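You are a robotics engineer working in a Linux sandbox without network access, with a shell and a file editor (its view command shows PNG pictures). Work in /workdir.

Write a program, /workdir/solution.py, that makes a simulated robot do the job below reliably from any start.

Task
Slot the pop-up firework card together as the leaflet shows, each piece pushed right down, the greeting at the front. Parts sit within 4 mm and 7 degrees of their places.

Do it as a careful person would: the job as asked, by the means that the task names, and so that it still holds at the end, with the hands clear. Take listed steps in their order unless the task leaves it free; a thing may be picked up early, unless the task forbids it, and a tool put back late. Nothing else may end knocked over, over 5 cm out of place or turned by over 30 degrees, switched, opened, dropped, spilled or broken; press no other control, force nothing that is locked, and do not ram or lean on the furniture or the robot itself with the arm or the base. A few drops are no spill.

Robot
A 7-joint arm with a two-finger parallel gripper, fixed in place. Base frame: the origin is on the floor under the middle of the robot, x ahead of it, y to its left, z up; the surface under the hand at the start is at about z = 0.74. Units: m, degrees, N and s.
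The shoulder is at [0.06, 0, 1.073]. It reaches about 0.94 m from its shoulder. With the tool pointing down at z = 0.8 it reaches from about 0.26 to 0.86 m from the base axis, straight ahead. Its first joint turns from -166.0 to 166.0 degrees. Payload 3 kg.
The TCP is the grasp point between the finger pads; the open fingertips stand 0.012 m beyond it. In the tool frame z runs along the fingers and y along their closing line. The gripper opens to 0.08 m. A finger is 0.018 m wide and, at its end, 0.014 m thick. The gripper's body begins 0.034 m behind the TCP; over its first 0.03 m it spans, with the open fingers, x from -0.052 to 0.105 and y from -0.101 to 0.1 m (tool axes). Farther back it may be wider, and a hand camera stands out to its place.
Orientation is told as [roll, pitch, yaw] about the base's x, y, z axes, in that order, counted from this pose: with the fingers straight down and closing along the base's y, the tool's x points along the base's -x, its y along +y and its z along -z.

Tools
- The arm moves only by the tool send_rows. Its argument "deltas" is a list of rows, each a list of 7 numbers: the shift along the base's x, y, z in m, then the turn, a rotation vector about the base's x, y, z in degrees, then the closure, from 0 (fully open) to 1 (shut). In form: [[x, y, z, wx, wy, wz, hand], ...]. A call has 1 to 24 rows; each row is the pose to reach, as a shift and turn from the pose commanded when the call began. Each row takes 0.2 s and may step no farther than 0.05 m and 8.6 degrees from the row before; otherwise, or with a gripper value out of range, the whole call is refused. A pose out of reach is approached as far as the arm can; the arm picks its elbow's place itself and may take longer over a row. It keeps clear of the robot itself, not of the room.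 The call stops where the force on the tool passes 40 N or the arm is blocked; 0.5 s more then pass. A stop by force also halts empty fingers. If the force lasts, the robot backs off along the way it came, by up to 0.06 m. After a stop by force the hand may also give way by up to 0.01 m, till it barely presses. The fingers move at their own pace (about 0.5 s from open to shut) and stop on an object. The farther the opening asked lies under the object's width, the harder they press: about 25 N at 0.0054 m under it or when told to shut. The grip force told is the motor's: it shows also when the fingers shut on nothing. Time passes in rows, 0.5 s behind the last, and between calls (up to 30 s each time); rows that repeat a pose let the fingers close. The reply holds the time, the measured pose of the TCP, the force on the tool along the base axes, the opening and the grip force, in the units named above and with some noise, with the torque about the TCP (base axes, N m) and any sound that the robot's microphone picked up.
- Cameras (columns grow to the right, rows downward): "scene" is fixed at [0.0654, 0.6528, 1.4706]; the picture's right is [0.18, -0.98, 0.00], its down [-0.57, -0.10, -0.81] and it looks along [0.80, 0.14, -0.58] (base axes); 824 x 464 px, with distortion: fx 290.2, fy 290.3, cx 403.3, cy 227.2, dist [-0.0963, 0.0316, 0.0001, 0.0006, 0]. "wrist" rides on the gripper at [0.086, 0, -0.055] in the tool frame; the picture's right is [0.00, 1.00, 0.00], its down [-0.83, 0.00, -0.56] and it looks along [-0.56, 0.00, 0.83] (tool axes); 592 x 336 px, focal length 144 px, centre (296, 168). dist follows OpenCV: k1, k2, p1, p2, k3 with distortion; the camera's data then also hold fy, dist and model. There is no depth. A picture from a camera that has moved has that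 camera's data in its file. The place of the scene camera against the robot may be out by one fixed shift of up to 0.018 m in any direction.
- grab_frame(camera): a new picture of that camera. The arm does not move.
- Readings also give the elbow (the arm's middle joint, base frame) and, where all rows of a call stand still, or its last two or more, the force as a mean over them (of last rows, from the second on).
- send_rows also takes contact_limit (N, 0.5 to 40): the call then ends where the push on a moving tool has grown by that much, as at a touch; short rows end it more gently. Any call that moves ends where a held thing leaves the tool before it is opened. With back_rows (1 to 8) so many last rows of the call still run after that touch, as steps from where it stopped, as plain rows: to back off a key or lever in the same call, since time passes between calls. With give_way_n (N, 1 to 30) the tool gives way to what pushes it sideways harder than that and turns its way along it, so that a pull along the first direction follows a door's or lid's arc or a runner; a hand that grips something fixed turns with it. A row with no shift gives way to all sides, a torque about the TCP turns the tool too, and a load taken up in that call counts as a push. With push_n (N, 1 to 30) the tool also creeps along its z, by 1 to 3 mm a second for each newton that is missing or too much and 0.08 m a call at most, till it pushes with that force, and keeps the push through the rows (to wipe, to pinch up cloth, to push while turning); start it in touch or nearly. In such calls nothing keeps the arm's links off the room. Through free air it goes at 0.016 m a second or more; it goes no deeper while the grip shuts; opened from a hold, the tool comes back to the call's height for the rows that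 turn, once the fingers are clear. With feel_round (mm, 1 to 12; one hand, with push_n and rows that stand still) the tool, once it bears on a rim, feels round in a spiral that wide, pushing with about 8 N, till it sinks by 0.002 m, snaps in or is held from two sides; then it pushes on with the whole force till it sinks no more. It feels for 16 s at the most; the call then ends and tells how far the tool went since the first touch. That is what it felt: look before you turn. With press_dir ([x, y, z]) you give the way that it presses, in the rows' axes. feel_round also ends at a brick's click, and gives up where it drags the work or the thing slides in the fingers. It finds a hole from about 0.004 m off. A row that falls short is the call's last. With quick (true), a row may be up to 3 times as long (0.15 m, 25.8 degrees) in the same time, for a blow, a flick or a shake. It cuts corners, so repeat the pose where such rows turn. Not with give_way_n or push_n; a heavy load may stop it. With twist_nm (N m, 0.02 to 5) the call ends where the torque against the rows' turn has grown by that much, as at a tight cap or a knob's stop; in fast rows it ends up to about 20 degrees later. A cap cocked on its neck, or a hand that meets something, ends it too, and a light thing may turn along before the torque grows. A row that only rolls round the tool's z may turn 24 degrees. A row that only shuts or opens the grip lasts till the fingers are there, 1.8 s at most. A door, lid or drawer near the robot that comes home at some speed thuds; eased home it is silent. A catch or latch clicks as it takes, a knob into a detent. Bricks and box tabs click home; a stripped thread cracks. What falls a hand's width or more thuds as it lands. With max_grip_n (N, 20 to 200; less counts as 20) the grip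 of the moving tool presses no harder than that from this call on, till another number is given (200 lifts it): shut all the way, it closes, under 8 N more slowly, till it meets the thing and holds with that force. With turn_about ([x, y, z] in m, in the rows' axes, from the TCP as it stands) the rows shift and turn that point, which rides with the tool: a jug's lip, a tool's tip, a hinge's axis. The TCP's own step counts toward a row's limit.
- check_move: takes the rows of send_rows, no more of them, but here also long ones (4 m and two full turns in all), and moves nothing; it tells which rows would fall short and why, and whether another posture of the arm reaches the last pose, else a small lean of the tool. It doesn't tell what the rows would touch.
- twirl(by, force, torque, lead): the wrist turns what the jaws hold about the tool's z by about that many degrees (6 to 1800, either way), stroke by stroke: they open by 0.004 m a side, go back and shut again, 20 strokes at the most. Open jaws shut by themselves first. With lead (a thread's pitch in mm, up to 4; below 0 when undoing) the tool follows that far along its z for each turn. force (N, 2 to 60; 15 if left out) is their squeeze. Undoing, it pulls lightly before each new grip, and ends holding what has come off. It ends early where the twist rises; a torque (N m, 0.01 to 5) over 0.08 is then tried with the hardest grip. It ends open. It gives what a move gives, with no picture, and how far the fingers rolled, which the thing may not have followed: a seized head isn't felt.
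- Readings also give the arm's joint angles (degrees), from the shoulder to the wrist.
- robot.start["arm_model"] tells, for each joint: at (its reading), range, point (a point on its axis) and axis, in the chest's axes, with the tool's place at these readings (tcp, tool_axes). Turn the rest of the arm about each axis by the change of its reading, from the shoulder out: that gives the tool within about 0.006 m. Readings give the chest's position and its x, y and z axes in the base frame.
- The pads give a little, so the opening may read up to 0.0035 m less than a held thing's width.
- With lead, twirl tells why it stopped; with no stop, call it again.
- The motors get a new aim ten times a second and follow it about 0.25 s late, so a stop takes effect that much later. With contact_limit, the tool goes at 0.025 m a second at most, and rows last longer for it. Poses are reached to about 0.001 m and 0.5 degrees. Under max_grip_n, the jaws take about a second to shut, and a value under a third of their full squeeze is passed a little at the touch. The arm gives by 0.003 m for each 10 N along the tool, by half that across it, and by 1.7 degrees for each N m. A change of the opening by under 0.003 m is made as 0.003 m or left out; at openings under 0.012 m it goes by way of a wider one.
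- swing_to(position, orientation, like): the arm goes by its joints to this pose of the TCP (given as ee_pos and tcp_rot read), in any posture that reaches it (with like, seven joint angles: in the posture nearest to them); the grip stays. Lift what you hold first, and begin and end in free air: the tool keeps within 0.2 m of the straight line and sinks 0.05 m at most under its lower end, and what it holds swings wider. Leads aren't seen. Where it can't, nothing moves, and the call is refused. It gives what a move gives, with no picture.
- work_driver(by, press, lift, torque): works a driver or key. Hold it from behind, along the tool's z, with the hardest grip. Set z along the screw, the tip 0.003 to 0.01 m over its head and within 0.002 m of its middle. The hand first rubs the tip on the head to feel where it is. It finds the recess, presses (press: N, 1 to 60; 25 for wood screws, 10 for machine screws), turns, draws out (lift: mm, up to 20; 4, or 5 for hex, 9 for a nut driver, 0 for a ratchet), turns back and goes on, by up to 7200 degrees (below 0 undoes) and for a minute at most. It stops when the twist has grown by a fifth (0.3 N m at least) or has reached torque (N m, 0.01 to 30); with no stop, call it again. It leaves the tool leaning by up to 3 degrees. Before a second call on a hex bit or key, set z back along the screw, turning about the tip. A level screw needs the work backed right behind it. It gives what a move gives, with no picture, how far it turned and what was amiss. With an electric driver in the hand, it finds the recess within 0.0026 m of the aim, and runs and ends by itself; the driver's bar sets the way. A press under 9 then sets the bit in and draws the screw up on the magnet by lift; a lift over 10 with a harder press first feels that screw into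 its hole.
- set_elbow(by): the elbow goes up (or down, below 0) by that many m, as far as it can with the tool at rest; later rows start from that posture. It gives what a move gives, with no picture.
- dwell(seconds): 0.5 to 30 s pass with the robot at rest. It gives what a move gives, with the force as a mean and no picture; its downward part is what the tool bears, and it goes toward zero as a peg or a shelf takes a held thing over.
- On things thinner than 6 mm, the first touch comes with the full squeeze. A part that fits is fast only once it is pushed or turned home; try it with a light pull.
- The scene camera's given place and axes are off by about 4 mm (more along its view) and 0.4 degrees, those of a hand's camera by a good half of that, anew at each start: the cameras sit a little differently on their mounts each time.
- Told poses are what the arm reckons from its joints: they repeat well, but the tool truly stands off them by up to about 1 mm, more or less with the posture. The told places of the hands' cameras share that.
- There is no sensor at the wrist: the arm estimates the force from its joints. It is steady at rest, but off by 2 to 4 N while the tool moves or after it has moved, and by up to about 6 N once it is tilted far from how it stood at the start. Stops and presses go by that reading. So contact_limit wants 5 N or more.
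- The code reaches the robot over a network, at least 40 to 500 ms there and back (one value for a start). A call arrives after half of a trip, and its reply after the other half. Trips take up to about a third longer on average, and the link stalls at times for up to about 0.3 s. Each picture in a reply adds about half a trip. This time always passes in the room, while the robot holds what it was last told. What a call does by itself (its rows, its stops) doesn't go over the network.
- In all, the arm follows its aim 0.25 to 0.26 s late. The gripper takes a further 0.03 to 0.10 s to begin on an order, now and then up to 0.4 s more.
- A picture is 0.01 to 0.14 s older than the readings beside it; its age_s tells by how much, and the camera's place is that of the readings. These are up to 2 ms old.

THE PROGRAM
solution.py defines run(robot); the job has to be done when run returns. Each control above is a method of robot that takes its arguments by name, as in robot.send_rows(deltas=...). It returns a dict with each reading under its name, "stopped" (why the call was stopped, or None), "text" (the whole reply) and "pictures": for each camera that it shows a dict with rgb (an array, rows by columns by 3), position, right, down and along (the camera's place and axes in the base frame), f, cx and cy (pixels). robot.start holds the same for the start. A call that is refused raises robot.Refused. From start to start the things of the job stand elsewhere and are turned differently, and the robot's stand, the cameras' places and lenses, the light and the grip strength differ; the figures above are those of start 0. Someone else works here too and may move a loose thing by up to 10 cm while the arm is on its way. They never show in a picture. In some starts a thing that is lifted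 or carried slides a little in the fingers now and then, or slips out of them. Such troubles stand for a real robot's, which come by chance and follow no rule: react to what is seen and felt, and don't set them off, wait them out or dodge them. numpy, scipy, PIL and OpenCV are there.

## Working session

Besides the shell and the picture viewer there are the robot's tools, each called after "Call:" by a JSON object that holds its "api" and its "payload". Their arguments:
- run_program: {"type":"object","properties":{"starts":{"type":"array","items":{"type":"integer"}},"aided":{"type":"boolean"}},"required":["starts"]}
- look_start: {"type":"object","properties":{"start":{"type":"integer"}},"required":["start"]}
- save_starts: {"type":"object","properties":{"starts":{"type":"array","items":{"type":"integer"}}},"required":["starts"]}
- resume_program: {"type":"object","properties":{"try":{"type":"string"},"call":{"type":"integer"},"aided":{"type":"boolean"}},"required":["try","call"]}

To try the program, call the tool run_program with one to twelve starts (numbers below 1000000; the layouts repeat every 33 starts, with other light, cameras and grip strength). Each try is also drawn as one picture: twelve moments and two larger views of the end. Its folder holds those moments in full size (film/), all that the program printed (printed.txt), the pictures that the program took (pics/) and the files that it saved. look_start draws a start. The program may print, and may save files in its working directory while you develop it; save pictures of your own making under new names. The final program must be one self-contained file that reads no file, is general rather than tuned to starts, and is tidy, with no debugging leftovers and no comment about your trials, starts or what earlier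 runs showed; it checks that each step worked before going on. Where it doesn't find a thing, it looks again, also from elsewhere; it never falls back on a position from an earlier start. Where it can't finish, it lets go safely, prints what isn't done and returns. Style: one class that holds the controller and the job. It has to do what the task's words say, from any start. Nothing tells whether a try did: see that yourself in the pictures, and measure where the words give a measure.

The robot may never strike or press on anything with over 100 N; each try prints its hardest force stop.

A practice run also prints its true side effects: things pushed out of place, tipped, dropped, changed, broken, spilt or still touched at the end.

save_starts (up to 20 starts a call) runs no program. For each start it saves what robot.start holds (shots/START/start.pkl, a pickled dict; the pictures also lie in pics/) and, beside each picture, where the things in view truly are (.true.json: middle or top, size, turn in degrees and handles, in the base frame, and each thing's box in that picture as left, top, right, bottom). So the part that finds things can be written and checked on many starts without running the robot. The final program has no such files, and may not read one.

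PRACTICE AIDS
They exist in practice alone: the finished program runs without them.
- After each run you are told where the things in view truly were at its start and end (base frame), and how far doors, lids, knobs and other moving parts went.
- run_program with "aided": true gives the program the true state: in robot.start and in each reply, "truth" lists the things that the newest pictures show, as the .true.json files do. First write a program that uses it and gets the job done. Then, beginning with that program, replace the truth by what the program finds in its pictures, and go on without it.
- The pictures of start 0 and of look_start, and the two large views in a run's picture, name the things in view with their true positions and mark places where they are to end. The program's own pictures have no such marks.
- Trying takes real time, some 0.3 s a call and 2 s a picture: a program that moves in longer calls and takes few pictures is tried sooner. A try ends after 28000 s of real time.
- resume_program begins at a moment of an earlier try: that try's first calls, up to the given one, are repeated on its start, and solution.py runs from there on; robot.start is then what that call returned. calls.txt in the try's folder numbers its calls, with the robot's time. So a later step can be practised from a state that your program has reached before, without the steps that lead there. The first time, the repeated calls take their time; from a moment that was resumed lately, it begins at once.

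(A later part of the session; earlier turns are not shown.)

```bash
        beyond = np.maximum(np.abs(dx * c + dy * s) - size[0], np.abs(dy * c - dx * s) - size[1])
        inside, rim, ring = beyond < 0, (beyond < 0) & (beyond > -0.016), (beyond > 0) & (beyond < 0.02)
        scores.append(cv2.filter2D(plan, -1, np.float32(inside / inside.sum() + rim / rim.sum() - 2 * ring / ring.sum()) / 4))
    best, turn = np.max(scores, 0), np.argmax(scores, 0)
    best[np.hypot(x - centre[0], y - centre[1]) > radius] = -1
    poses = []
    while len(poses) < 4 and best.max() > 0.3:
        i = np.unravel_index(np.argmax(best), best.shape)
        poses.append(np.array([x[i], y[i], yaws[turn[i]]]))
        best[np.hypot(x - x[i], y - y[i]) < 0.08] = -1
    return poses


def find_head(views, mount, pose, middle, colour, span=12):
    """How well a firework's head of this colour shows near its middle, and how far off it is along x and y."""
    shifts = np.array(list(itertools.product(np.arange(-span, span + 0.1, 0.75), repeat=2))) * MM
    spokes = np.array([heading(a)[[1, 2, 0]] for a in range(15, 360, 15)])
    spokes = spokes[spokes[:, 2] > -0.9]
    places = middle + np.pad(shifts, ((0, 0), (0, 1)))
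    scores = []
    for view in views:
        eye = to_local(pose, camera(view, mount)[0]) - middle
        rings = [project(view, mount, to_world(pose, places[:, None] + r * MM * spokes)) for r in (12.5, 14, 18, 20)]
        if abs(eye[1]) > 0.35 * np.linalg.norm(eye) and in_sight(view, rings[0]).mean() > 0.9:
            tint = cv2.GaussianBlur(tinted(view.rgb, colour), (0, 0), 0.7)
            scores.append(sum(sign * sample(tint, ring).mean(1) for sign, ring in zip((0.5, 0.5, -0.5, -0.5), rings)))
    score = np.mean(scores, 0) if scores else np.zeros(len(shifts))
    weight = np.exp((score - score.max()) / 0.02)
    return score.max(), weight @ shifts / weight.sum()


def find_slide(view, mount, tcp, angles, piece, foot):
    """How a held piece has moved in the fingers: forward, up, and its pitch about the TCP in degrees."""
    slides = np.array(list(itertools.product(np.arange(-3, 3.1, 0.25) * MM, np.arange(-10, 2.1, 0.25) * MM,
                                             np.arange(-6, 6.1, 0.2))))
    forward, up, pitch = slides.T[:, :, None]
    x, z = (piece.corners + foot[[0, 2]]).T
    c, s = np.cos(np.radians(pitch)), np.sin(np.radians(pitch))
    corners = np.stack([x * c + z * s + forward, 0 * (x * c), z * c - x * s + up], -1)
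    hand = turned(angles).as_matrix()
    rows = project(view, mount, tcp + corners @ hand.T)[..., 1]
    top, bottom = project(view, mount, tcp + np.array([[-0.07, 0, -0.05], [0.05, 0, 0]]) @ hand.T)
    v = np.arange(40, 290, 0.25)
    line = np.c_[top[0] + (v - top[1]) * (bottom[0] - top[0]) / (bottom[1] - top[1]), v]
    slope = [sample(view.slopes[1], line + [side, 0]) / sample(view.light, line)[:, None] for side in (-0.6, 0.6, -6, 6)]
    middle, beside = (slope[0] + slope[1]) / 2, (slope[2] + slope[3]) / 2
    step = np.minimum(np.linalg.norm(middle, axis=1), np.linalg.norm(middle - beside, axis=1))
    score = np.log(0.01 + np.interp(rows, v, step)) @ piece.weights
    score -= 0.5 * ((slides / [1.5 * MM, 8 * MM, 4.0]) ** 2).sum(1)
    return slides[np.argmax(score)]


def make_thing(name, material, boxes):
    return Record(name=name, material=material, boxes=boxes, edges=edge_points(boxes), pose=None)


def make_piece(name, holder, home, slot, turn, width, height, seat, depth, corners, colour=None, lean=0):
    """A flat piece; lengths in mm. turn is the hand's yaw in the frames of holder and base, depth that of the
    grip under the top, and corners are those that the camera sees edge-on, from the middle of the foot."""
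    corners = np.array(corners, float)
    return Record(name=name, holder=holder, home=np.r_[home, 9] * MM, slot=np.r_[slot, seat] * MM, turn=turn,
                  width=width * MM, height=height * MM, depth=depth * MM, corners=corners[:, :2] * MM,
                  weights=corners[:, 2], colour=colour, lean=lean, placed=False)


class CardBuilder:
    """Moves the arm, keeps track of the things on the table and builds the card."""

    def __init__(self, robot):
        self.robot, self.state = robot, robot.start
        self.shoulder = np.array(robot.start["chest position"]) + [0.06, 0, 0]
        self.opening, self.mount, self.held = WIDE, np.zeros(6), None
        self.base = make_thing("base", navy, [box(0, 0, 133, 125, 0, 50)])
        self.board = make_thing("cut-out board", wood, [box(0, 0, 210, 220, 0, 9)] + [
            box(x, y, 34, 16, 9, 23) for x in (-66, 0, 66) for y in (-75, 0, 75)])
        self.rack = make_thing("strut board", wood, [box(0, 0, 190, 250, 0, 9), box(0, 85, 133, 16, 9, 23)] + [
            box(x, -40, 16, 148.5, 9, 23) for x in (-60, 0, 60)])
        self.struts = [make_piece(f"{side} strut", self.rack, (60 * i, -40), (40 * i, 0), 90, 137, 28, 22, -1,
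                                  [(-68.5, 0, 2), (-42.5, 28, 2), (-16.5, 28, 2), (68.5, 28, 1)])
                       for side, i in (("left", -1), ("middle", 0), ("right", 1))]
        self.cutouts = [make_piece(f"{size} {colour} cut-out", self.board, (66 * (i - 1), 75 * (row - 1)),
                                   (40 * (i - 1), 26 * row - 39), 180, 35, height, 26, 5,
                                   [(-11, 0, 2), (-15.2, height - 8.75, 1), (-8.75, height - 2.35, 2)],
                                   colour, 4 if size == "tall" else 0)
                        for row, (size, height, colours) in enumerate(LEAFLET) for i, colour in enumerate(colours)]
        self.backdrop = make_piece("backdrop", self.rack, (0, 85), (0, 39), 180, 121, 138, 26, 8,
                                   [(-60.5, 0, 2), (-60.5, 138, 2), (60.5, 138, 2)])
        self.pieces = self.struts + self.cutouts + [self.backdrop]

    # The arm

    @property
    def tcp(self):
        return np.array(self.state["ee_pos"], float)

    @property
    def angles(self):
        return np.array(self.state["tcp_rot"], float)

    def azimuth(self, point):
        return np.degrees(np.arctan2(point[1] - self.shoulder[1], point[0] - self.shoulder[0]))

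    def radius(self, point):
        return np.hypot(point[0] - self.shoulder[0], point[1] - self.shoulder[1])

    def wrist_turn(self, point, yaw):
        """The hand's yaw against the arm's plane, counted through the middle of the wrist's range."""
        return 45 + wrap(yaw - self.azimuth(point) - 45)

    def send(self, rows, **limits):
        rows = [[float(value) for value in (*row, 1 - self.opening / WIDE)] for row in rows]
        self.state = self.robot.send_rows(deltas=rows, **limits)
        return not self.state["stopped"]

    def move(self, goal, angles, step=0.035, turn=7.0, **limits):
        """Goes straight to a pose from the measured one, which also takes out what the last move missed."""
        goal, angles, start, first = np.array(goal, float), np.array(angles, float), self.tcp, self.angles
        angles[2] = self.azimuth(goal) + self.wrist_turn(goal, angles[2])
        first[2] = self.azimuth(start) + self.wrist_turn(start, first[2])
        count = int(max(np.linalg.norm(goal - start) / step, np.abs(angles - first).sum() / turn)) + 1
        path = [(start + t * (goal - start), turned(first + t * (angles - first))) for t in np.linspace(0, 1, count + 1)]
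        for i in range(0, count, 22):
            origin, back = path[i][0], path[i][1].inv()
            if not self.send([(*(p - origin), *(r * back).as_rotvec(degrees=True)) for p, r in path[i + 1:i + 23]], **limits):
                return False
        return np.linalg.norm(self.tcp - goal) < 5 * MM

    def go(self, goal, angles, **pace):
        if not self.move(goal, angles, **pace):
            raise RuntimeError(f"the hand did not get to {np.round(goal, 3)}: {self.state['stopped'] or 'out of reach'}")

    def settle(self, goal, angles):
        for _ in range(3):
            if np.abs(self.tcp - goal).max() < 0.25 * MM and np.abs(wrap(self.angles - angles)).max() < 0.16:
                break
            self.move(goal, angles)

    def nudge(self, shift, rows=1):
        return self.send([(*(np.asarray(shift) * (i + 1) / rows), 0, 0, 0) for i in range(rows)])

    def fingers(self, opening):
        self.opening = opening
        self.send([np.zeros(6)] * 3)
        return self.state["finger_gap"]

    def rise(self, height):
        if height > self.tcp[2] + 2 * MM:
            self.go([*self.tcp[:2], height], self.angles)

    def travel(self, goal, angles, height=CLEAR):
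        """Goes up, across at a height that clears everything on the table, and down."""
        if np.linalg.norm(self.tcp[:2] - goal[:2]) > 8 * MM or abs(wrap(self.angles[2] - angles[2])) > 5:
            self.rise(height)
            self.go([*goal[:2], max(height, goal[2])], angles)
        if abs(self.tcp[2] - goal[2]) > 2 * MM or np.linalg.norm(self.tcp[:2] - goal[:2]) > 1 * MM:
            self.go(goal, angles)

    # Looking

    def look(self):
        return make_view(self.robot.grab_frame(camera="wrist")["pictures"]["wrist"], self.state["finger_gap"])

    def look_at(self, point, yaw, back, height):
        """A view from behind a point, as seen along this yaw or the nearest that the wrist can take."""
        yaw = self.azimuth(point) + np.clip(self.wrist_turn(point, yaw), -90, 180)
        goal = np.r_[point[:2], height] - back * heading(yaw)
        goal -= max(self.radius(goal) - REACH + 0.03, 0) * heading(self.azimuth(goal))
        self.travel(goal, (0, 0, yaw), min(CLEAR, max(height, self.tcp[2])) if self.held is None else CLEAR)
        return self.look()

    def locate(self, thing, views, centre, radius):
        """Searches the views for a thing; a known one keeps the nearest of the yaws in which it looks alike."""
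        fits = []
        for guess in search(thing, views, self.mount, centre, radius):
            guess = fit(thing, guess, views, self.mount, rough=(14, 10, 6), fine=())[0]
            fits += [fit(thing, guess + [0, 0, turn], views, self.mount, rough=(8, 4))
                     for turn in range(0, 360 if thing is self.rack else 180, 90)]
        pose, _, share = max(fits, key=lambda result: result[2], default=(None, None, 0))
        if share < (0.7 if thing is self.base else 0.55):
            return False
        if thing.pose is not None and thing is not self.rack:
            pose[2] = thing.pose[2] + wrap(pose[2] - thing.pose[2], 180)
        thing.pose = pose
        return True

    def track(self, thing, view):
        """Updates a thing's pose from a near view, and tells whether it still stood where it was thought to."""
        pose, _, share = fit(thing, thing.pose, [view], self.mount)
        shift = np.abs(outline(thing, pose) - outline(thing, thing.pose)).max()
        if share > 0.55 and shift < 8 * MM:
            thing.pose = pose
            return shift < 2 * MM
        self.rise(CLEAR + (self.held.height if self.held else 0) * 0.7)
        self.find_again(thing)
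        return False

    def find_again(self, thing):
        views = [self.look()]
        for turn in (0, 70, -50, None):
            if self.locate(thing, views, thing.pose, 0.2):
                return
            if turn is not None:
                views.append(self.look_at(thing.pose, self.azimuth(thing.pose) + turn, 0.1, 1.03))
        raise RuntimeError(f"the {thing.name} is no longer to be seen")

    def survey(self):
        """Finds the base, calibrates the camera on it, and then finds the boards."""
        first, views = self.azimuth(self.tcp), []
        for azimuth in (first, first / 2 + 10, first / 4, -15, 60):
            views.append(self.look_at(self.shoulder + 0.47 * heading(azimuth), azimuth, 0, 1.05))
            if len(views) > 1 and self.locate(self.base, views[-2:], self.shoulder + 0.6 * heading(azimuth), 0.55):
                break
        else:
            raise RuntimeError("the base is nowhere to be seen")
        views = self.calibrate()
        for thing in (self.board, self.rack):
            for turn in (60, -60, 0, None):
                if self.locate(thing, views, self.base.pose, 0.5):
                    break
                if turn is None:
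                    raise RuntimeError(f"the {thing.name} is nowhere to be seen")
                views = views[-2:] + [self.look_at(self.base.pose, self.azimuth(self.base.pose) + turn, 0.03, 1.03)]

    def calibrate(self):
        """Turns the hand above the base at two heights and solves for how the camera sits on its mount."""
        for _ in range(3):
            azimuth = self.azimuth(self.base.pose)
            self.track(self.base, self.look_at(self.base.pose, azimuth, 0, 0.98))
            self.track(self.base, self.look())
            spot = self.base.pose.copy()
            views = [self.look_at(spot, azimuth + turn, 0, height) for height, turns in
                     ((0.98, (-90, 0, 90, 180)), (0.88, (180, 90, 0, -90))) for turn in turns]
            pose, mount, share = fit(self.base, spot, views, self.mount, fine=(6, 4, 2.5, 1.5, 1.5), calibrate=True)
            if share > 0.88:
                self.base.pose, self.mount = pose, mount
                return views[:4]
        raise RuntimeError("the views of the base do not agree")

    def greeting(self, side):
        """How much yellow print shows on the outside of the base's front (-1) or back (1) wall."""
        for _ in range(3):
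            view = self.look_at(self.base.pose, self.base.pose[2] - 90 * side, 0.09, 0.92)
            if self.track(self.base, view):
                break
        x, z = np.meshgrid(np.linspace(-0.055, 0.055, 110), np.linspace(0.006, 0.033, 28))
        wall = to_world(self.base.pose, np.dstack([x, np.full(x.shape, 0.0625 * side), z]))
        rgb = sample(view.rgb, project(view, self.mount, wall))
        warmth = rgb[..., 0] - rgb[..., 2]
        return np.percentile(warmth, 95) - np.median(warmth)

    def read_colours(self):
        """Finds which end of the cut-out board is its front, and which colour stands in which pocket."""
        views = []
        for turn in (-20, 25, 0):
            views.append(self.look_at(self.board.pose, self.azimuth(self.board.pose) + turn, 0.17, 0.97))
            if not self.track(self.board, views[-1]):
                views = []
            readings = []
            for half in (0, 180):
                pose, homes, scores = self.board.pose + [0, 0, half], [], []
                for row in (self.cutouts[i:i + 3] for i in (0, 3, 6)):
                    pockets = [np.r_[x * MM, row[0].home[1:]] for x in (-66, 0, 66)]
                    match = [[find_head(views, self.mount, pose, pocket + (piece.height - HEAD) * UP, piece.colour, 4.5)[0]
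                              for pocket in pockets] for piece in row]
                    order = max(itertools.permutations(range(3)), key=lambda o: sum(m[k] for m, k in zip(match, o)))
                    homes += [pockets[k] for k in order]
                    scores += [m[k] for m, k in zip(match, order)]
                readings.append((min(scores), pose, homes))
            score, pose, homes = max(readings, key=lambda reading: reading[0])
            if score > 0.25:
                self.board.pose = pose
                for piece, home in zip(self.cutouts, homes):
                    piece.home = home
                return
        raise RuntimeError("the nine cut-outs are not all to be seen on their board")

    # Making room

    def grip_point(self, piece, pose, place):
        return to_world(pose, place + (piece.height - piece.depth) * UP)

    def tops(self, pieces, base=None):
        """Points along the top edges of these pieces, where they now stand."""
        points = [np.zeros((0, 3))]
        for piece in pieces:
            pose, place = (self.base.pose if base is None else base, piece.slot) if piece.placed else (piece.holder.pose, piece.home)
            points.append(to_world(pose, place + piece.height * UP + np.linspace(-0.5, 0.5, 7)[:, None] * piece.width * heading(piece.turn)))
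        return np.vstack(points)

    def on_table(self, point):
        """How far a point lies inside the area that the things covered at first."""
        return -np.max(self.hull[:, :2] @ point[:2] + self.hull[:, 2])

    def rail(self, pose):
        return to_world(pose, [0, -85 * MM, 25 * MM])

    def rack_spot(self, pieces, base):
        """The nearest pose of the strut board that brings these pieces within reach and leaves the base room."""
        now = self.rack.pose
        beyond = max(self.radius(to_world(now, piece.home)) for piece in pieces) - REACH
        if beyond <= 0:
            return now
        card = np.vstack([self.tops([p for p in self.cutouts if p.placed]), outline(self.base, self.base.pose) + 50 * MM * UP])
        options = []
        for way, turn, extra in itertools.product(range(-60, 61, 10), (0, -10, 10), (4 * MM, 10 * MM, 20 * MM)):
            shift = -(beyond / np.cos(np.radians(way)) + extra) * heading(self.azimuth(to_world(now, pieces[-1].home)) + way)
            pose = now + [*shift[:2], turn]
            if max(self.radius(to_world(pose, piece.home)) for piece in pieces) < REACH:
                room = self.on_table(pose) - 15 * MM
                if base is not None:
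                    room = min([room, hand_room(self.rail(pose), pose[2] + 90, card)] + [
                        distance(now + t * (pose - now), self.rack.boxes[0], outline(self.base, base)) for t in (0.5, 1)])
                options.append((min(room, 20 * MM) - 0.2 * np.linalg.norm(shift) - abs(turn) * 0.3 * MM, room, pose))
        _, room, pose = max(options, key=lambda option: option[0], default=(0, -1, now))
        if room < 2 * MM and base is not None:
            raise RuntimeError(f"there is no room to bring the {pieces[0].name} within reach")
        return pose

    def base_spot(self, yaw):
        """The pose near the base's own that leaves the hand and the boards the most room."""
        now, later = self.base.pose, self.rack_spot([self.backdrop], None)
        first = self.tops(self.cutouts + [self.backdrop])
        options = []
        for x, y in itertools.product(np.arange(-45, 46, 5) * MM, np.arange(-45, 11, 5) * MM):
            pose = np.r_[(now + x * heading(yaw) + y * heading(yaw + 90))[:2], yaw]
            middle = to_world(pose, [0, 0, 0])
            rooms = [distance(thing.pose, thing.boxes[0], middle) - 85 * MM for thing in (self.board, self.rack)]
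            rooms += [distance(later, self.rack.boxes[0], outline(self.base, pose)), REACH - 0.03 - self.radius(pose),
                      self.on_table(pose) - min(self.on_table(now) - 20 * MM, 45 * MM), 68 * MM - np.hypot(x, y)]
            rooms += [hand_room(self.grip_point(piece, pose, piece.slot), yaw + piece.turn, first)
                      for piece in self.struts[::2] + self.cutouts[:3:2]]
            options.append((min(min(rooms), 25 * MM) - 0.15 * np.hypot(x, y), pose))
        return max(options, key=lambda option: option[0])[1]

    def slide(self, thing, spot, turn, opening, goal, lift):
        """Pinches a thing at a spot of its own frame and takes it along the table to a new pose."""
        self.fingers(opening)
        for _ in range(4):
            start = thing.pose
            self.travel(to_world(start, spot + 0.11 * UP), (0, 0, start[2] + turn))
            if self.track(thing, self.look()):
                break
            if np.abs(outline(thing, thing.pose) - outline(thing, start)).max() > 10 * MM:
                return
        start = thing.pose
        self.go(to_world(start, spot + 0.035 * UP), (0, 0, start[2] + turn))
        if self.move(to_world(start, spot), (0, 0, start[2] + turn), step=5 * MM, contact_limit=8) and self.fingers(0) > 1.5 * MM:
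            change = np.r_[goal[:2] - start[:2], wrap(goal[2] - start[2])]
            count = int(max(np.linalg.norm(change[:2]) / (6 * MM), abs(change[2]) / 4)) + 1
            path = [(start, lift)] + [(start + change * (i + 1) / count, lift) for i in range(count)] + [(start + change, 0)]
            origin, yaw = to_world(start, spot), start[2]
            for i in range(0, len(path), 20):
                part = [(to_world(pose, spot + height * UP), pose[2]) for pose, height in path[i:i + 20]]
                if not self.send([(*(point - origin), 0, 0, angle - yaw) for point, angle in part], contact_limit=15):
                    break
                origin, yaw = part[-1]
            yaw = start[2] + wrap(self.angles[2] - turn - start[2])
            thing.pose = np.r_[(self.tcp - to_world([0, 0, yaw], spot))[:2], yaw]
        self.fingers(opening)
        self.go(self.tcp + 0.03 * UP, self.angles, step=0.01)
        self.rise(TABLE + spot[2] + 0.11)
        self.track(thing, self.look())

    def face_front(self):
        """Turns the base, stroke by stroke, until its greeting faces the way the cut-outs do."""
        front, back = self.greeting(-1), self.greeting(1)
        if back > front:
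            self.base.pose[2] += 180
        goal = self.base_spot(self.board.pose[2])
        behind = self.base.pose[:2] @ heading(goal[2] + 90)[:2] + 0.165
        for _ in range(8):
            now = self.base.pose
            left = wrap(goal[2] - now[2])
            if abs(left) < 8 and np.linalg.norm(goal[:2] - now[:2]) < 8 * MM:
                break
            fence = [to_world([0, 0, goal[2]], [x, behind, 0.15]) for x in np.arange(-1, 1, 0.02)]
            tops = np.vstack([self.tops(self.cutouts + [self.backdrop]), fence])
            strokes = []
            for wall, side, share in itertools.product(range(0, 360, 90), (90, -90), (1, 0.8, 0.6, 0.45, 0.3, 0)):
                spot = (61 if wall % 180 else 65) * MM * heading(wall) + 20 * MM * heading(wall + 90) * (wall % 180 > 0) + 44 * MM * UP
                end = np.r_[goal[:2], now[2] + share * left]
                path = [now + t * (end - now) for t in np.linspace(0, 1, 9)]
                wrist = [self.wrist_turn(to_world(pose, spot), pose[2] + wall + side) for pose in path]
                if -95 < min(wrist) and max(wrist) < 185 and np.abs(np.diff(wrist)).max() < 90:
                    room = min(min(hand_room(to_world(pose, spot), pose[2] + wall + side, tops),
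                                   REACH + 0.01 - self.radius(to_world(pose, spot))) for pose in path)
                    gain = share * abs(left) + 1000 * np.linalg.norm(goal[:2] - now[:2])
                    if room > 3 * MM and gain > 6:
                        strokes.append((min(room, 15 * MM) / MM * 8 + gain + room / MM * 0.1, spot, wall + side, end))
            if not strokes:
                break
            _, spot, turn, end = max(strokes, key=lambda stroke: stroke[0])
            self.slide(self.base, spot, turn, 20 * MM, end, 2 * MM)
        if abs(wrap(goal[2] - self.base.pose[2])) > 25 or self.greeting(-1) < (front + back) / 2:
            raise RuntimeError("the greeting could not be brought to the front")

    def shift_rack(self, plan):
        for _ in range(3):
            goal = plan()
            if np.abs(outline(self.rack, goal) - outline(self.rack, self.rack.pose)).max() < 4 * MM:
                return
            self.slide(self.rack, to_local(self.rack.pose, self.rail(self.rack.pose)), 90, 35 * MM, goal, 0)

    # Building

    def take(self, piece):
        """Picks a piece from its holder, and gives the place of its foot in the hand's frame."""
        holder, opening = piece.holder, 20 * MM
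        self.fingers(opening)
        for _ in range(6):
            if holder is self.rack:
                waiting = [p for p in self.struts if not p.placed] or [piece]
                self.shift_rack(lambda: self.rack_spot(waiting, self.base.pose))
                self.fingers(opening)
            point = self.grip_point(piece, holder.pose, piece.home)
            self.travel(np.r_[point[:2], max(point[2] + 0.045, 0.89)], (0, 0, holder.pose[2] + piece.turn))
            if not self.track(holder, self.look()):
                continue
            point, angles = self.grip_point(piece, holder.pose, piece.home), np.array([0, 0, holder.pose[2] + piece.turn])
            self.go(point + 0.028 * UP, angles)
            if self.move(point, angles, step=5 * MM, contact_limit=8):
                self.settle(point, angles)
                if 1.5 * MM < self.fingers(0) < 5 * MM:
                    foot = turned(self.angles).inv().apply(to_world(holder.pose, piece.home) - self.tcp)
                    self.held, foot[1] = piece, 0
                    self.nudge(0.02 * UP, 5)
                    return foot
            self.fingers(opening)
            self.go(self.tcp + 0.045 * UP, self.angles, step=0.01)
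        raise RuntimeError(f"the {piece.name} could not be picked up")

    def holding(self):
        if self.state["finger_gap"] < 1.2 * MM:
            piece, self.held = self.held, None
            raise RuntimeError(f"the {piece.name} slipped out of the fingers")

    def hand_pose(self, piece, foot, pitch, above, lean=0.0):
        """The hand's pose that holds a piece this far above its seat, leaning forward about the middle of its joint."""
        yaw = self.base.pose[2] + piece.turn
        upright = turned((-lean, 0, yaw))
        hand = upright * turned((0, -pitch, 0))
        joint = to_world(self.base.pose, piece.slot + (above + 18 * MM) * UP)
        return joint - upright.apply(18 * MM * UP) - hand.apply(foot), hand.as_euler("xyz", degrees=True)

    def put(self, piece, first_foot):
        """Lowers the held piece into its slots, presses it home and lets go."""
        height = max(self.tops([p for p in self.pieces if p is not piece])[:, 2].max() + 0.02 - first_foot[2], CLEAR)
        foot, pitch = first_foot, 0.0
        for _ in range(6):
            point, angles = self.hand_pose(piece, foot, pitch, 0)
            self.travel(np.r_[point[:2], height], angles, height)
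            self.holding()
            if not self.track(self.base, self.look()):
                continue
            self.go(*self.hand_pose(piece, foot, pitch, 0.06))
            self.holding()
            view = self.look()
            if not self.track(self.base, view):
                continue
            forward, up, pitch = find_slide(view, self.mount, self.tcp, self.angles, piece, first_foot)
            forward, up, pitch = 0, 0, 0
            foot = turned((0, pitch, 0)).apply(first_foot) + [forward, 0, up]
            if self.insert(piece, foot, pitch):
                self.fingers(13 * MM)
                self.held, piece.placed = None, True
                self.nudge(0.025 * UP, 5)
                return
            self.nudge(0.03 * UP, 6)
        raise RuntimeError(f"the {piece.name} does not go into its slots")

    def insert(self, piece, foot, pitch):
        self.go(*self.hand_pose(piece, foot, pitch, 39 * MM))
        for above in np.arange(36, 2, -3) * MM:
            if not self.move(*self.hand_pose(piece, foot, pitch, above), step=2 * MM, contact_limit=6):
                return False
        if piece.lean:
            self.move(*self.hand_pose(piece, foot, pitch, 2.5 * MM, piece.lean), turn=0.5)
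        point, angles = self.hand_pose(piece, foot, pitch, 2 * MM, piece.lean)
        self.move(point, angles)
        start, pressed = self.tcp[2], 0
        for i in range(1, 12):
            self.nudge(np.r_[0.5 * (point - self.tcp)[:2], -0.6 * MM])
            pressed = self.tcp[2] - (start - 0.6 * MM * i)
            if pressed > 1.1 * MM:
                self.nudge((pressed - 0.3 * MM) * UP, 2)
                break
        return abs(self.tcp[2] - (point[2] - 2 * MM)) < 5 * MM

    def inspect(self):
        views = [self.look_at(self.base.pose, self.base.pose[2] + 90 + turn, 0.09, CLEAR) for turn in (-25, 25)]
        self.track(self.base, views[-1])
        return [find_head(views, self.mount, self.base.pose, piece.slot + (piece.height - HEAD) * UP, piece.colour)
                for piece in self.cutouts]

    def build(self):
        self.survey()
        self.read_colours()
        self.hull = ConvexHull(np.vstack([outline(t, t.pose) for t in (self.base, self.board, self.rack)])[:, :2]).equations
        home = self.rack.pose.copy()
        self.face_front()
        for piece in self.pieces:
            self.put(piece, self.take(piece))
        if np.linalg.norm(self.rack.pose[:2] - home[:2]) > 25 * MM:
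            self.shift_rack(lambda: home)
        self.inspect()

    def run(self):
        try:
            self.build()
        except (RuntimeError, self.robot.Refused) as trouble:
            print(f"Not finished: {trouble}.")


def run(robot):
    CardBuilder(robot).run()
E
cat > dev.py <<'E'


# ---- development logging ----
import pickle, time, traceback
np.set_printoptions(suppress=True, linewidth=200, precision=3)
_Core = CardBuilder
_fs = find_slide
def find_slide(*a):
    r = _fs(*a); print('   slide', (np.array(r[:3]) * [1e3, 1e3, 1]).round(2), *r[3:]); return r
class CardBuilder(_Core):
    n = 0; tag = 'survey'; truth = None; calls = 0
    def send(self, rows, **k):
        r = super().send(rows, **k); self.calls += 1
        self.trace.append((self.tag, rows[-1], self.state['ee_pos'], self.state['tcp_rot'], self.state['wrist_force'], self.state['finger_gap'], self.state['clock']))
        if not r: print('   STOP', self.state['stopped'][:70], self.tcp, self.state['wrist_force'])
        if 'sound' in self.state or 'heard' in self.state['text']: print('   SOUND', [l for l in self.state['text'].split('\n') if 'sound' in l or 'heard' in l])
        return r
    def look(self):
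        o = self.robot.grab_frame(camera='wrist'); p = dict(o['pictures']['wrist'])
        self.truth = o.get('truth')
        p.update(ee=self.state['ee_pos'], rot=self.state['tcp_rot'], gap=self.state['finger_gap'], truth=self.truth, tag=self.tag, mount=self.mount,
                 poses=[t.pose for t in (self.base, self.board, self.rack)], held=self.held and self.held.name, foot=getattr(self, 'lastfoot', None))
        pickle.dump(p, open('v%03d.pkl' % self.n, 'wb')); self.n += 1
        return make_view(p, p['gap'])
    def err(self, thing):
        for t in self.truth or []:
            if t['name'].endswith(thing.name): return ((thing.pose - [*t['centre'][:2], t['yaw']]) * [1e3, 1e3, 0]).round(1)[:2], round(wrap(thing.pose[2] - t['yaw']), 1)
    def track(self, thing, view):
        old = thing.pose.copy(); sh = fit(thing, thing.pose, [view], self.mount)[2]
        r = super().track(thing, view)
        print('  track v%03d' % (self.n - 1), thing.name, r, '%.2f' % sh, ((thing.pose - old) * [1e3, 1e3, 1]).round(2), self.err(thing) or ''); return r
    def locate(self, thing, *a):
        r = super().locate(thing, *a); print(' locate', thing.name, r, thing.pose, r and self.err(thing)); return r
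    def calibrate(self):
        r = super().calibrate(); print(' mount', self.mount * [1e3, 1e3, 1e3, 1, 1, 1]); return r
    def greeting(self, s):
        r = super().greeting(s); print(' greeting', s, round(r, 3)); return r
    def slide(self, thing, spot, turn, opening, goal, lift):
        print(' slide', thing.name, thing.pose, '->', goal, spot, turn); self.tag = 'slide'; return super().slide(thing, spot, turn, opening, goal, lift)
    def card(self):
        if not self.truth: return ''
        o = {}; st = []; bd = ''
        for t in self.truth:
            x, y, z = to_local(self.base.pose, t['centre']) * 1e3
            if abs(x) > 70 or abs(y) > 70 or z > 110: continue
            if 'firework' in t['name']:
                c = round(x / 40); r = ['short', 'medium', 'tall'].index(t['name'].split()[0]); o[r, c] = (x - 40 * c, y + 39 - 26 * r, t['tilt'])
            if 'strut' in t['name']: st.append((round(x), round(y), t['tilt']))
            if 'backd' in t['name']: bd = 'bd %+.0f,%+.0f/%d' % (x, y - 39, t['tilt'])
        return ' '.join('%d,%d/%d' % s for s in sorted(st)) + ' | ' + ' '.join('%+.0f,%+.0f/%d' % o[k] for k in sorted(o)) + ' ' + bd
    def take(self, piece):
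        self.tag = 'take ' + piece.name; self.save(piece)
        print(piece.name, 'clock', self.state['clock'], 'call', self.calls + self.n)
        self.lastfoot = super().take(piece); print('   foot', self.lastfoot * 1e3); return self.lastfoot
    def save(self, piece):
        pickle.dump(dict(mount=self.mount, poses=[t.pose for t in (self.base, self.board, self.rack)], homes=[p.home for p in self.pieces], placed=[p.placed for p in self.pieces], hull=self.hull, opening=self.opening, call=self.calls + self.n), open('state%02d.pk' % self.pieces.index(piece) if False else 'state%02d.pk' % [p.name for p in self.pieces].index(piece.name), 'wb'))
    def insert(self, piece, foot, pitch, *a):
        self.tag = 'insert ' + piece.name; r = super().insert(piece, foot, pitch, *a)
        p, ang = self.hand_pose(piece, foot, pitch, 0, piece.lean)
        print('   insert', r, 'off', ((self.tcp - p) * 1e3).round(1), wrap(self.angles - ang).round(1), self.state['wrist_force']); return r
    def put(self, piece, *a):
        self.tag = 'put ' + piece.name; r = super().put(piece, *a)
        if self.truth: self.tag = 'after'; self.look(); print('   CARD', self.card())
        return r
    def inspect(self):
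        self.tag = 'inspect'; r = super().inspect(); print('HEADS', ' '.join('%.2f(%+.1f,%+.1f)' % (s, *(d * 1e3)) for s, d in r)); print('FINAL', self.card()); return r
    def run(self):
        self.trace = []
        try: super().run()
        except Exception: traceback.print_exc()
        pickle.dump(self.trace, open('trace.pk', 'wb')); print('cpu', time.process_time())
E
cat > tmp/t7.py <<'E'
import sys; sys.path.insert(0,'tmp'); sys.path.insert(0,'.')
from core import *
import pickle,time
from tab import things
np.set_printoptions(suppress=True,linewidth=200,precision=3)
for s in range(int(sys.argv[1]),int(sys.argv[2])):
    st=pickle.load(open(f'shots/{s}/start.pkl','rb')); T=things(s)
    c=CardBuilder(Record(start=st))
    b=T['pop-up card base'][0]; k=T['night sky backdrop'][0]; md=T['medium firework cut-out']
    c.base.pose=np.r_[b['centre'][:2],b['yaw']]; c.board.pose=np.r_[np.mean([t['centre'][:2] for t in md],0),md[0]['yaw']]; c.rack.pose=np.r_[(np.array(k['centre'])-heading(k['yaw']+90)*0.0825)[:2],k['yaw']]
    c.hull = ConvexHull(np.vstack([outline(t, t.pose) for t in (c.base, c.board, c.rack)])[:, :2]).equations
    o=[]; t0=time.time(); B0=c.base.pose.copy()
    def slide(thing,spot,turn,op,goal,lift):
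        tops=c.tops(c.cutouts+[c.backdrop]); room=min(hand_room(to_world(p,spot),p[2]+turn,tops) for p in [thing.pose+t*(goal-thing.pose) for t in np.linspace(0,1,9)])
        o.append('%s %.0fmm %.0f r%.0f'%(thing.name[0],np.linalg.norm(goal[:2]-thing.pose[:2])*1e3,goal[2]-thing.pose[2],room*1e3)); thing.pose=goal
    c.slide=slide; c.greeting=lambda s:1.0*(s<0)
    try:
        c.face_front()
        c.shift_rack(lambda:c.rack_spot(c.struts,c.base.pose))
        tops=c.tops(c.cutouts+[c.backdrop])
        o.append('room %.0f'%(1e3*min(hand_room(c.grip_point(p,c.base.pose,p.slot),c.base.pose[2]+p.turn,tops) for p in c.struts+c.cutouts[:3])))
        for p in c.struts+c.cutouts: p.placed=True
        c.shift_rack(lambda:c.rack_spot([c.backdrop],c.base.pose))
        o.append('gap %.0f table %.0f'%(distance(c.rack.pose,c.rack.boxes[0],outline(c.base,c.base.pose))*1e3,c.on_table(c.rack.pose)*1e3))
    except RuntimeError as e: o.append(str(e))
    print(s,' | '.join(o),round(time.time()-t0,1))
E
python3 tmp/t7.py 0 33
```

```text
0 b 5mm -74 r78 | s 27mm 0 r118 | room 41 | s 26mm 0 r62 | gap 24 table 94 0.2
1 b 0mm 72 r99 | room 57 | s 38mm 0 r43 | gap 45 table 97 0.2
2 b 5mm -91 r41 | b 0mm -60 r76 | room 25 | gap 76 table 95 0.2
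3 b 20mm -78 r80 | room 29 | s 9mm 0 r47 | gap 33 table 94 0.2
4 b 30mm -28 r94 | room 27 | s 72mm 0 r74 | gap 51 table 63 0.2
5 b 16mm 122 r21 | b 0mm 31 r77 | s 30mm 0 r118 | room 24 | s 107mm 0 r70 | gap 45 table 35 0.2
6 b 0mm 141 r37 | b 0mm 35 r112 | room 65 | gap 58 table 95 0.2
7 b 20mm -128 r28 | room 24 | s 30mm 0 r95 | gap 45 table 101 0.2
8 b 5mm -57 r49 | room 29 | gap 63 table 95 0.1
9 b 10mm -110 r31 | b 0mm -28 r138 | room 47 | s 66mm 0 r36 | gap 25 table 92 0.2
10 b 0mm 83 r34 | room 23 | s 64mm 0 r118 | gap 129 table 78 0.2
11 b 0mm 86 r41 | room 45 | s 15mm 0 r62 | gap 53 table 101 0.2
12 b 0mm 130 r15 | room 44 | s 7mm 0 r98 | gap 78 table 99 0.2
13 b 25mm -100 r76 | room 26 | s 74mm 0 r54 | gap 48 table 63 0.1
14 b 35mm 67 r75 | s 40mm 0 r118 | room 18 | s 60mm 0 r74 | gap 25 table 46 0.2
15 b 0mm -127 r17 | room 45 | s 44mm 0 r51 | gap 42 table 97 0.1
16 b 5mm -82 r48 | room 28 | s 36mm 0 r80 | gap 74 table 96 0.1
17 b 0mm 102 r66 | b 0mm 68 r79 | room 55 | gap 118 table 95 0.2
18 b 0mm -133 r44 | room 27 | s 53mm 0 r80 | gap 42 table 78 0.1
19 b 0mm 80 r67 | room 32 | s 53mm 0 r105 | gap 90 table 83 0.1
20 b 0mm 15 r107 | room 32 | s 70mm 0 r88 | gap 77 table 90 0.2
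21 b 5mm 32 r84 | room 27 | gap 141 table 95 0.1
22 b 0mm 121 r47 | room 43 | s 62mm 0 r54 | gap 34 table 73 0.1
23 b 5mm -126 r78 | room 27 | s 18mm 0 r99 | gap 91 table 100 0.2
24 b 21mm -54 r110 | room 26 | s 84mm 0 r39 | gap 27 table 82 0.2
25 b 5mm -123 r42 | room 27 | gap 80 table 95 0.1
26 b 0mm -104 r16 | b 0mm -26 r87 | room 36 | s 50mm 0 r38 | gap 33 table 84 0.2
27 b 10mm 54 r33 | room 26 | s 16mm 0 r72 | gap 60 table 102 0.2
28 b 5mm 90 r53 | b 0mm 22 r102 | room 29 | s 65mm 0 r85 | gap 62 table 68 0.2
29 b 40mm 105 r82 | b 0mm 26 r95 | room 42 | s 99mm 0 r36 | gap 25 table 77 0.2
30 b 0mm 58 r107 | room 55 | s 79mm 0 r73 | gap 65 table 68 0.1
31 b 30mm 80 r79 | b 0mm 20 r114 | room 29 | gap 113 table 95 0.2
32 b 10mm -138 r23 | b 0mm -35 r84 | room 26 | gap 122 table 95 0.2
```

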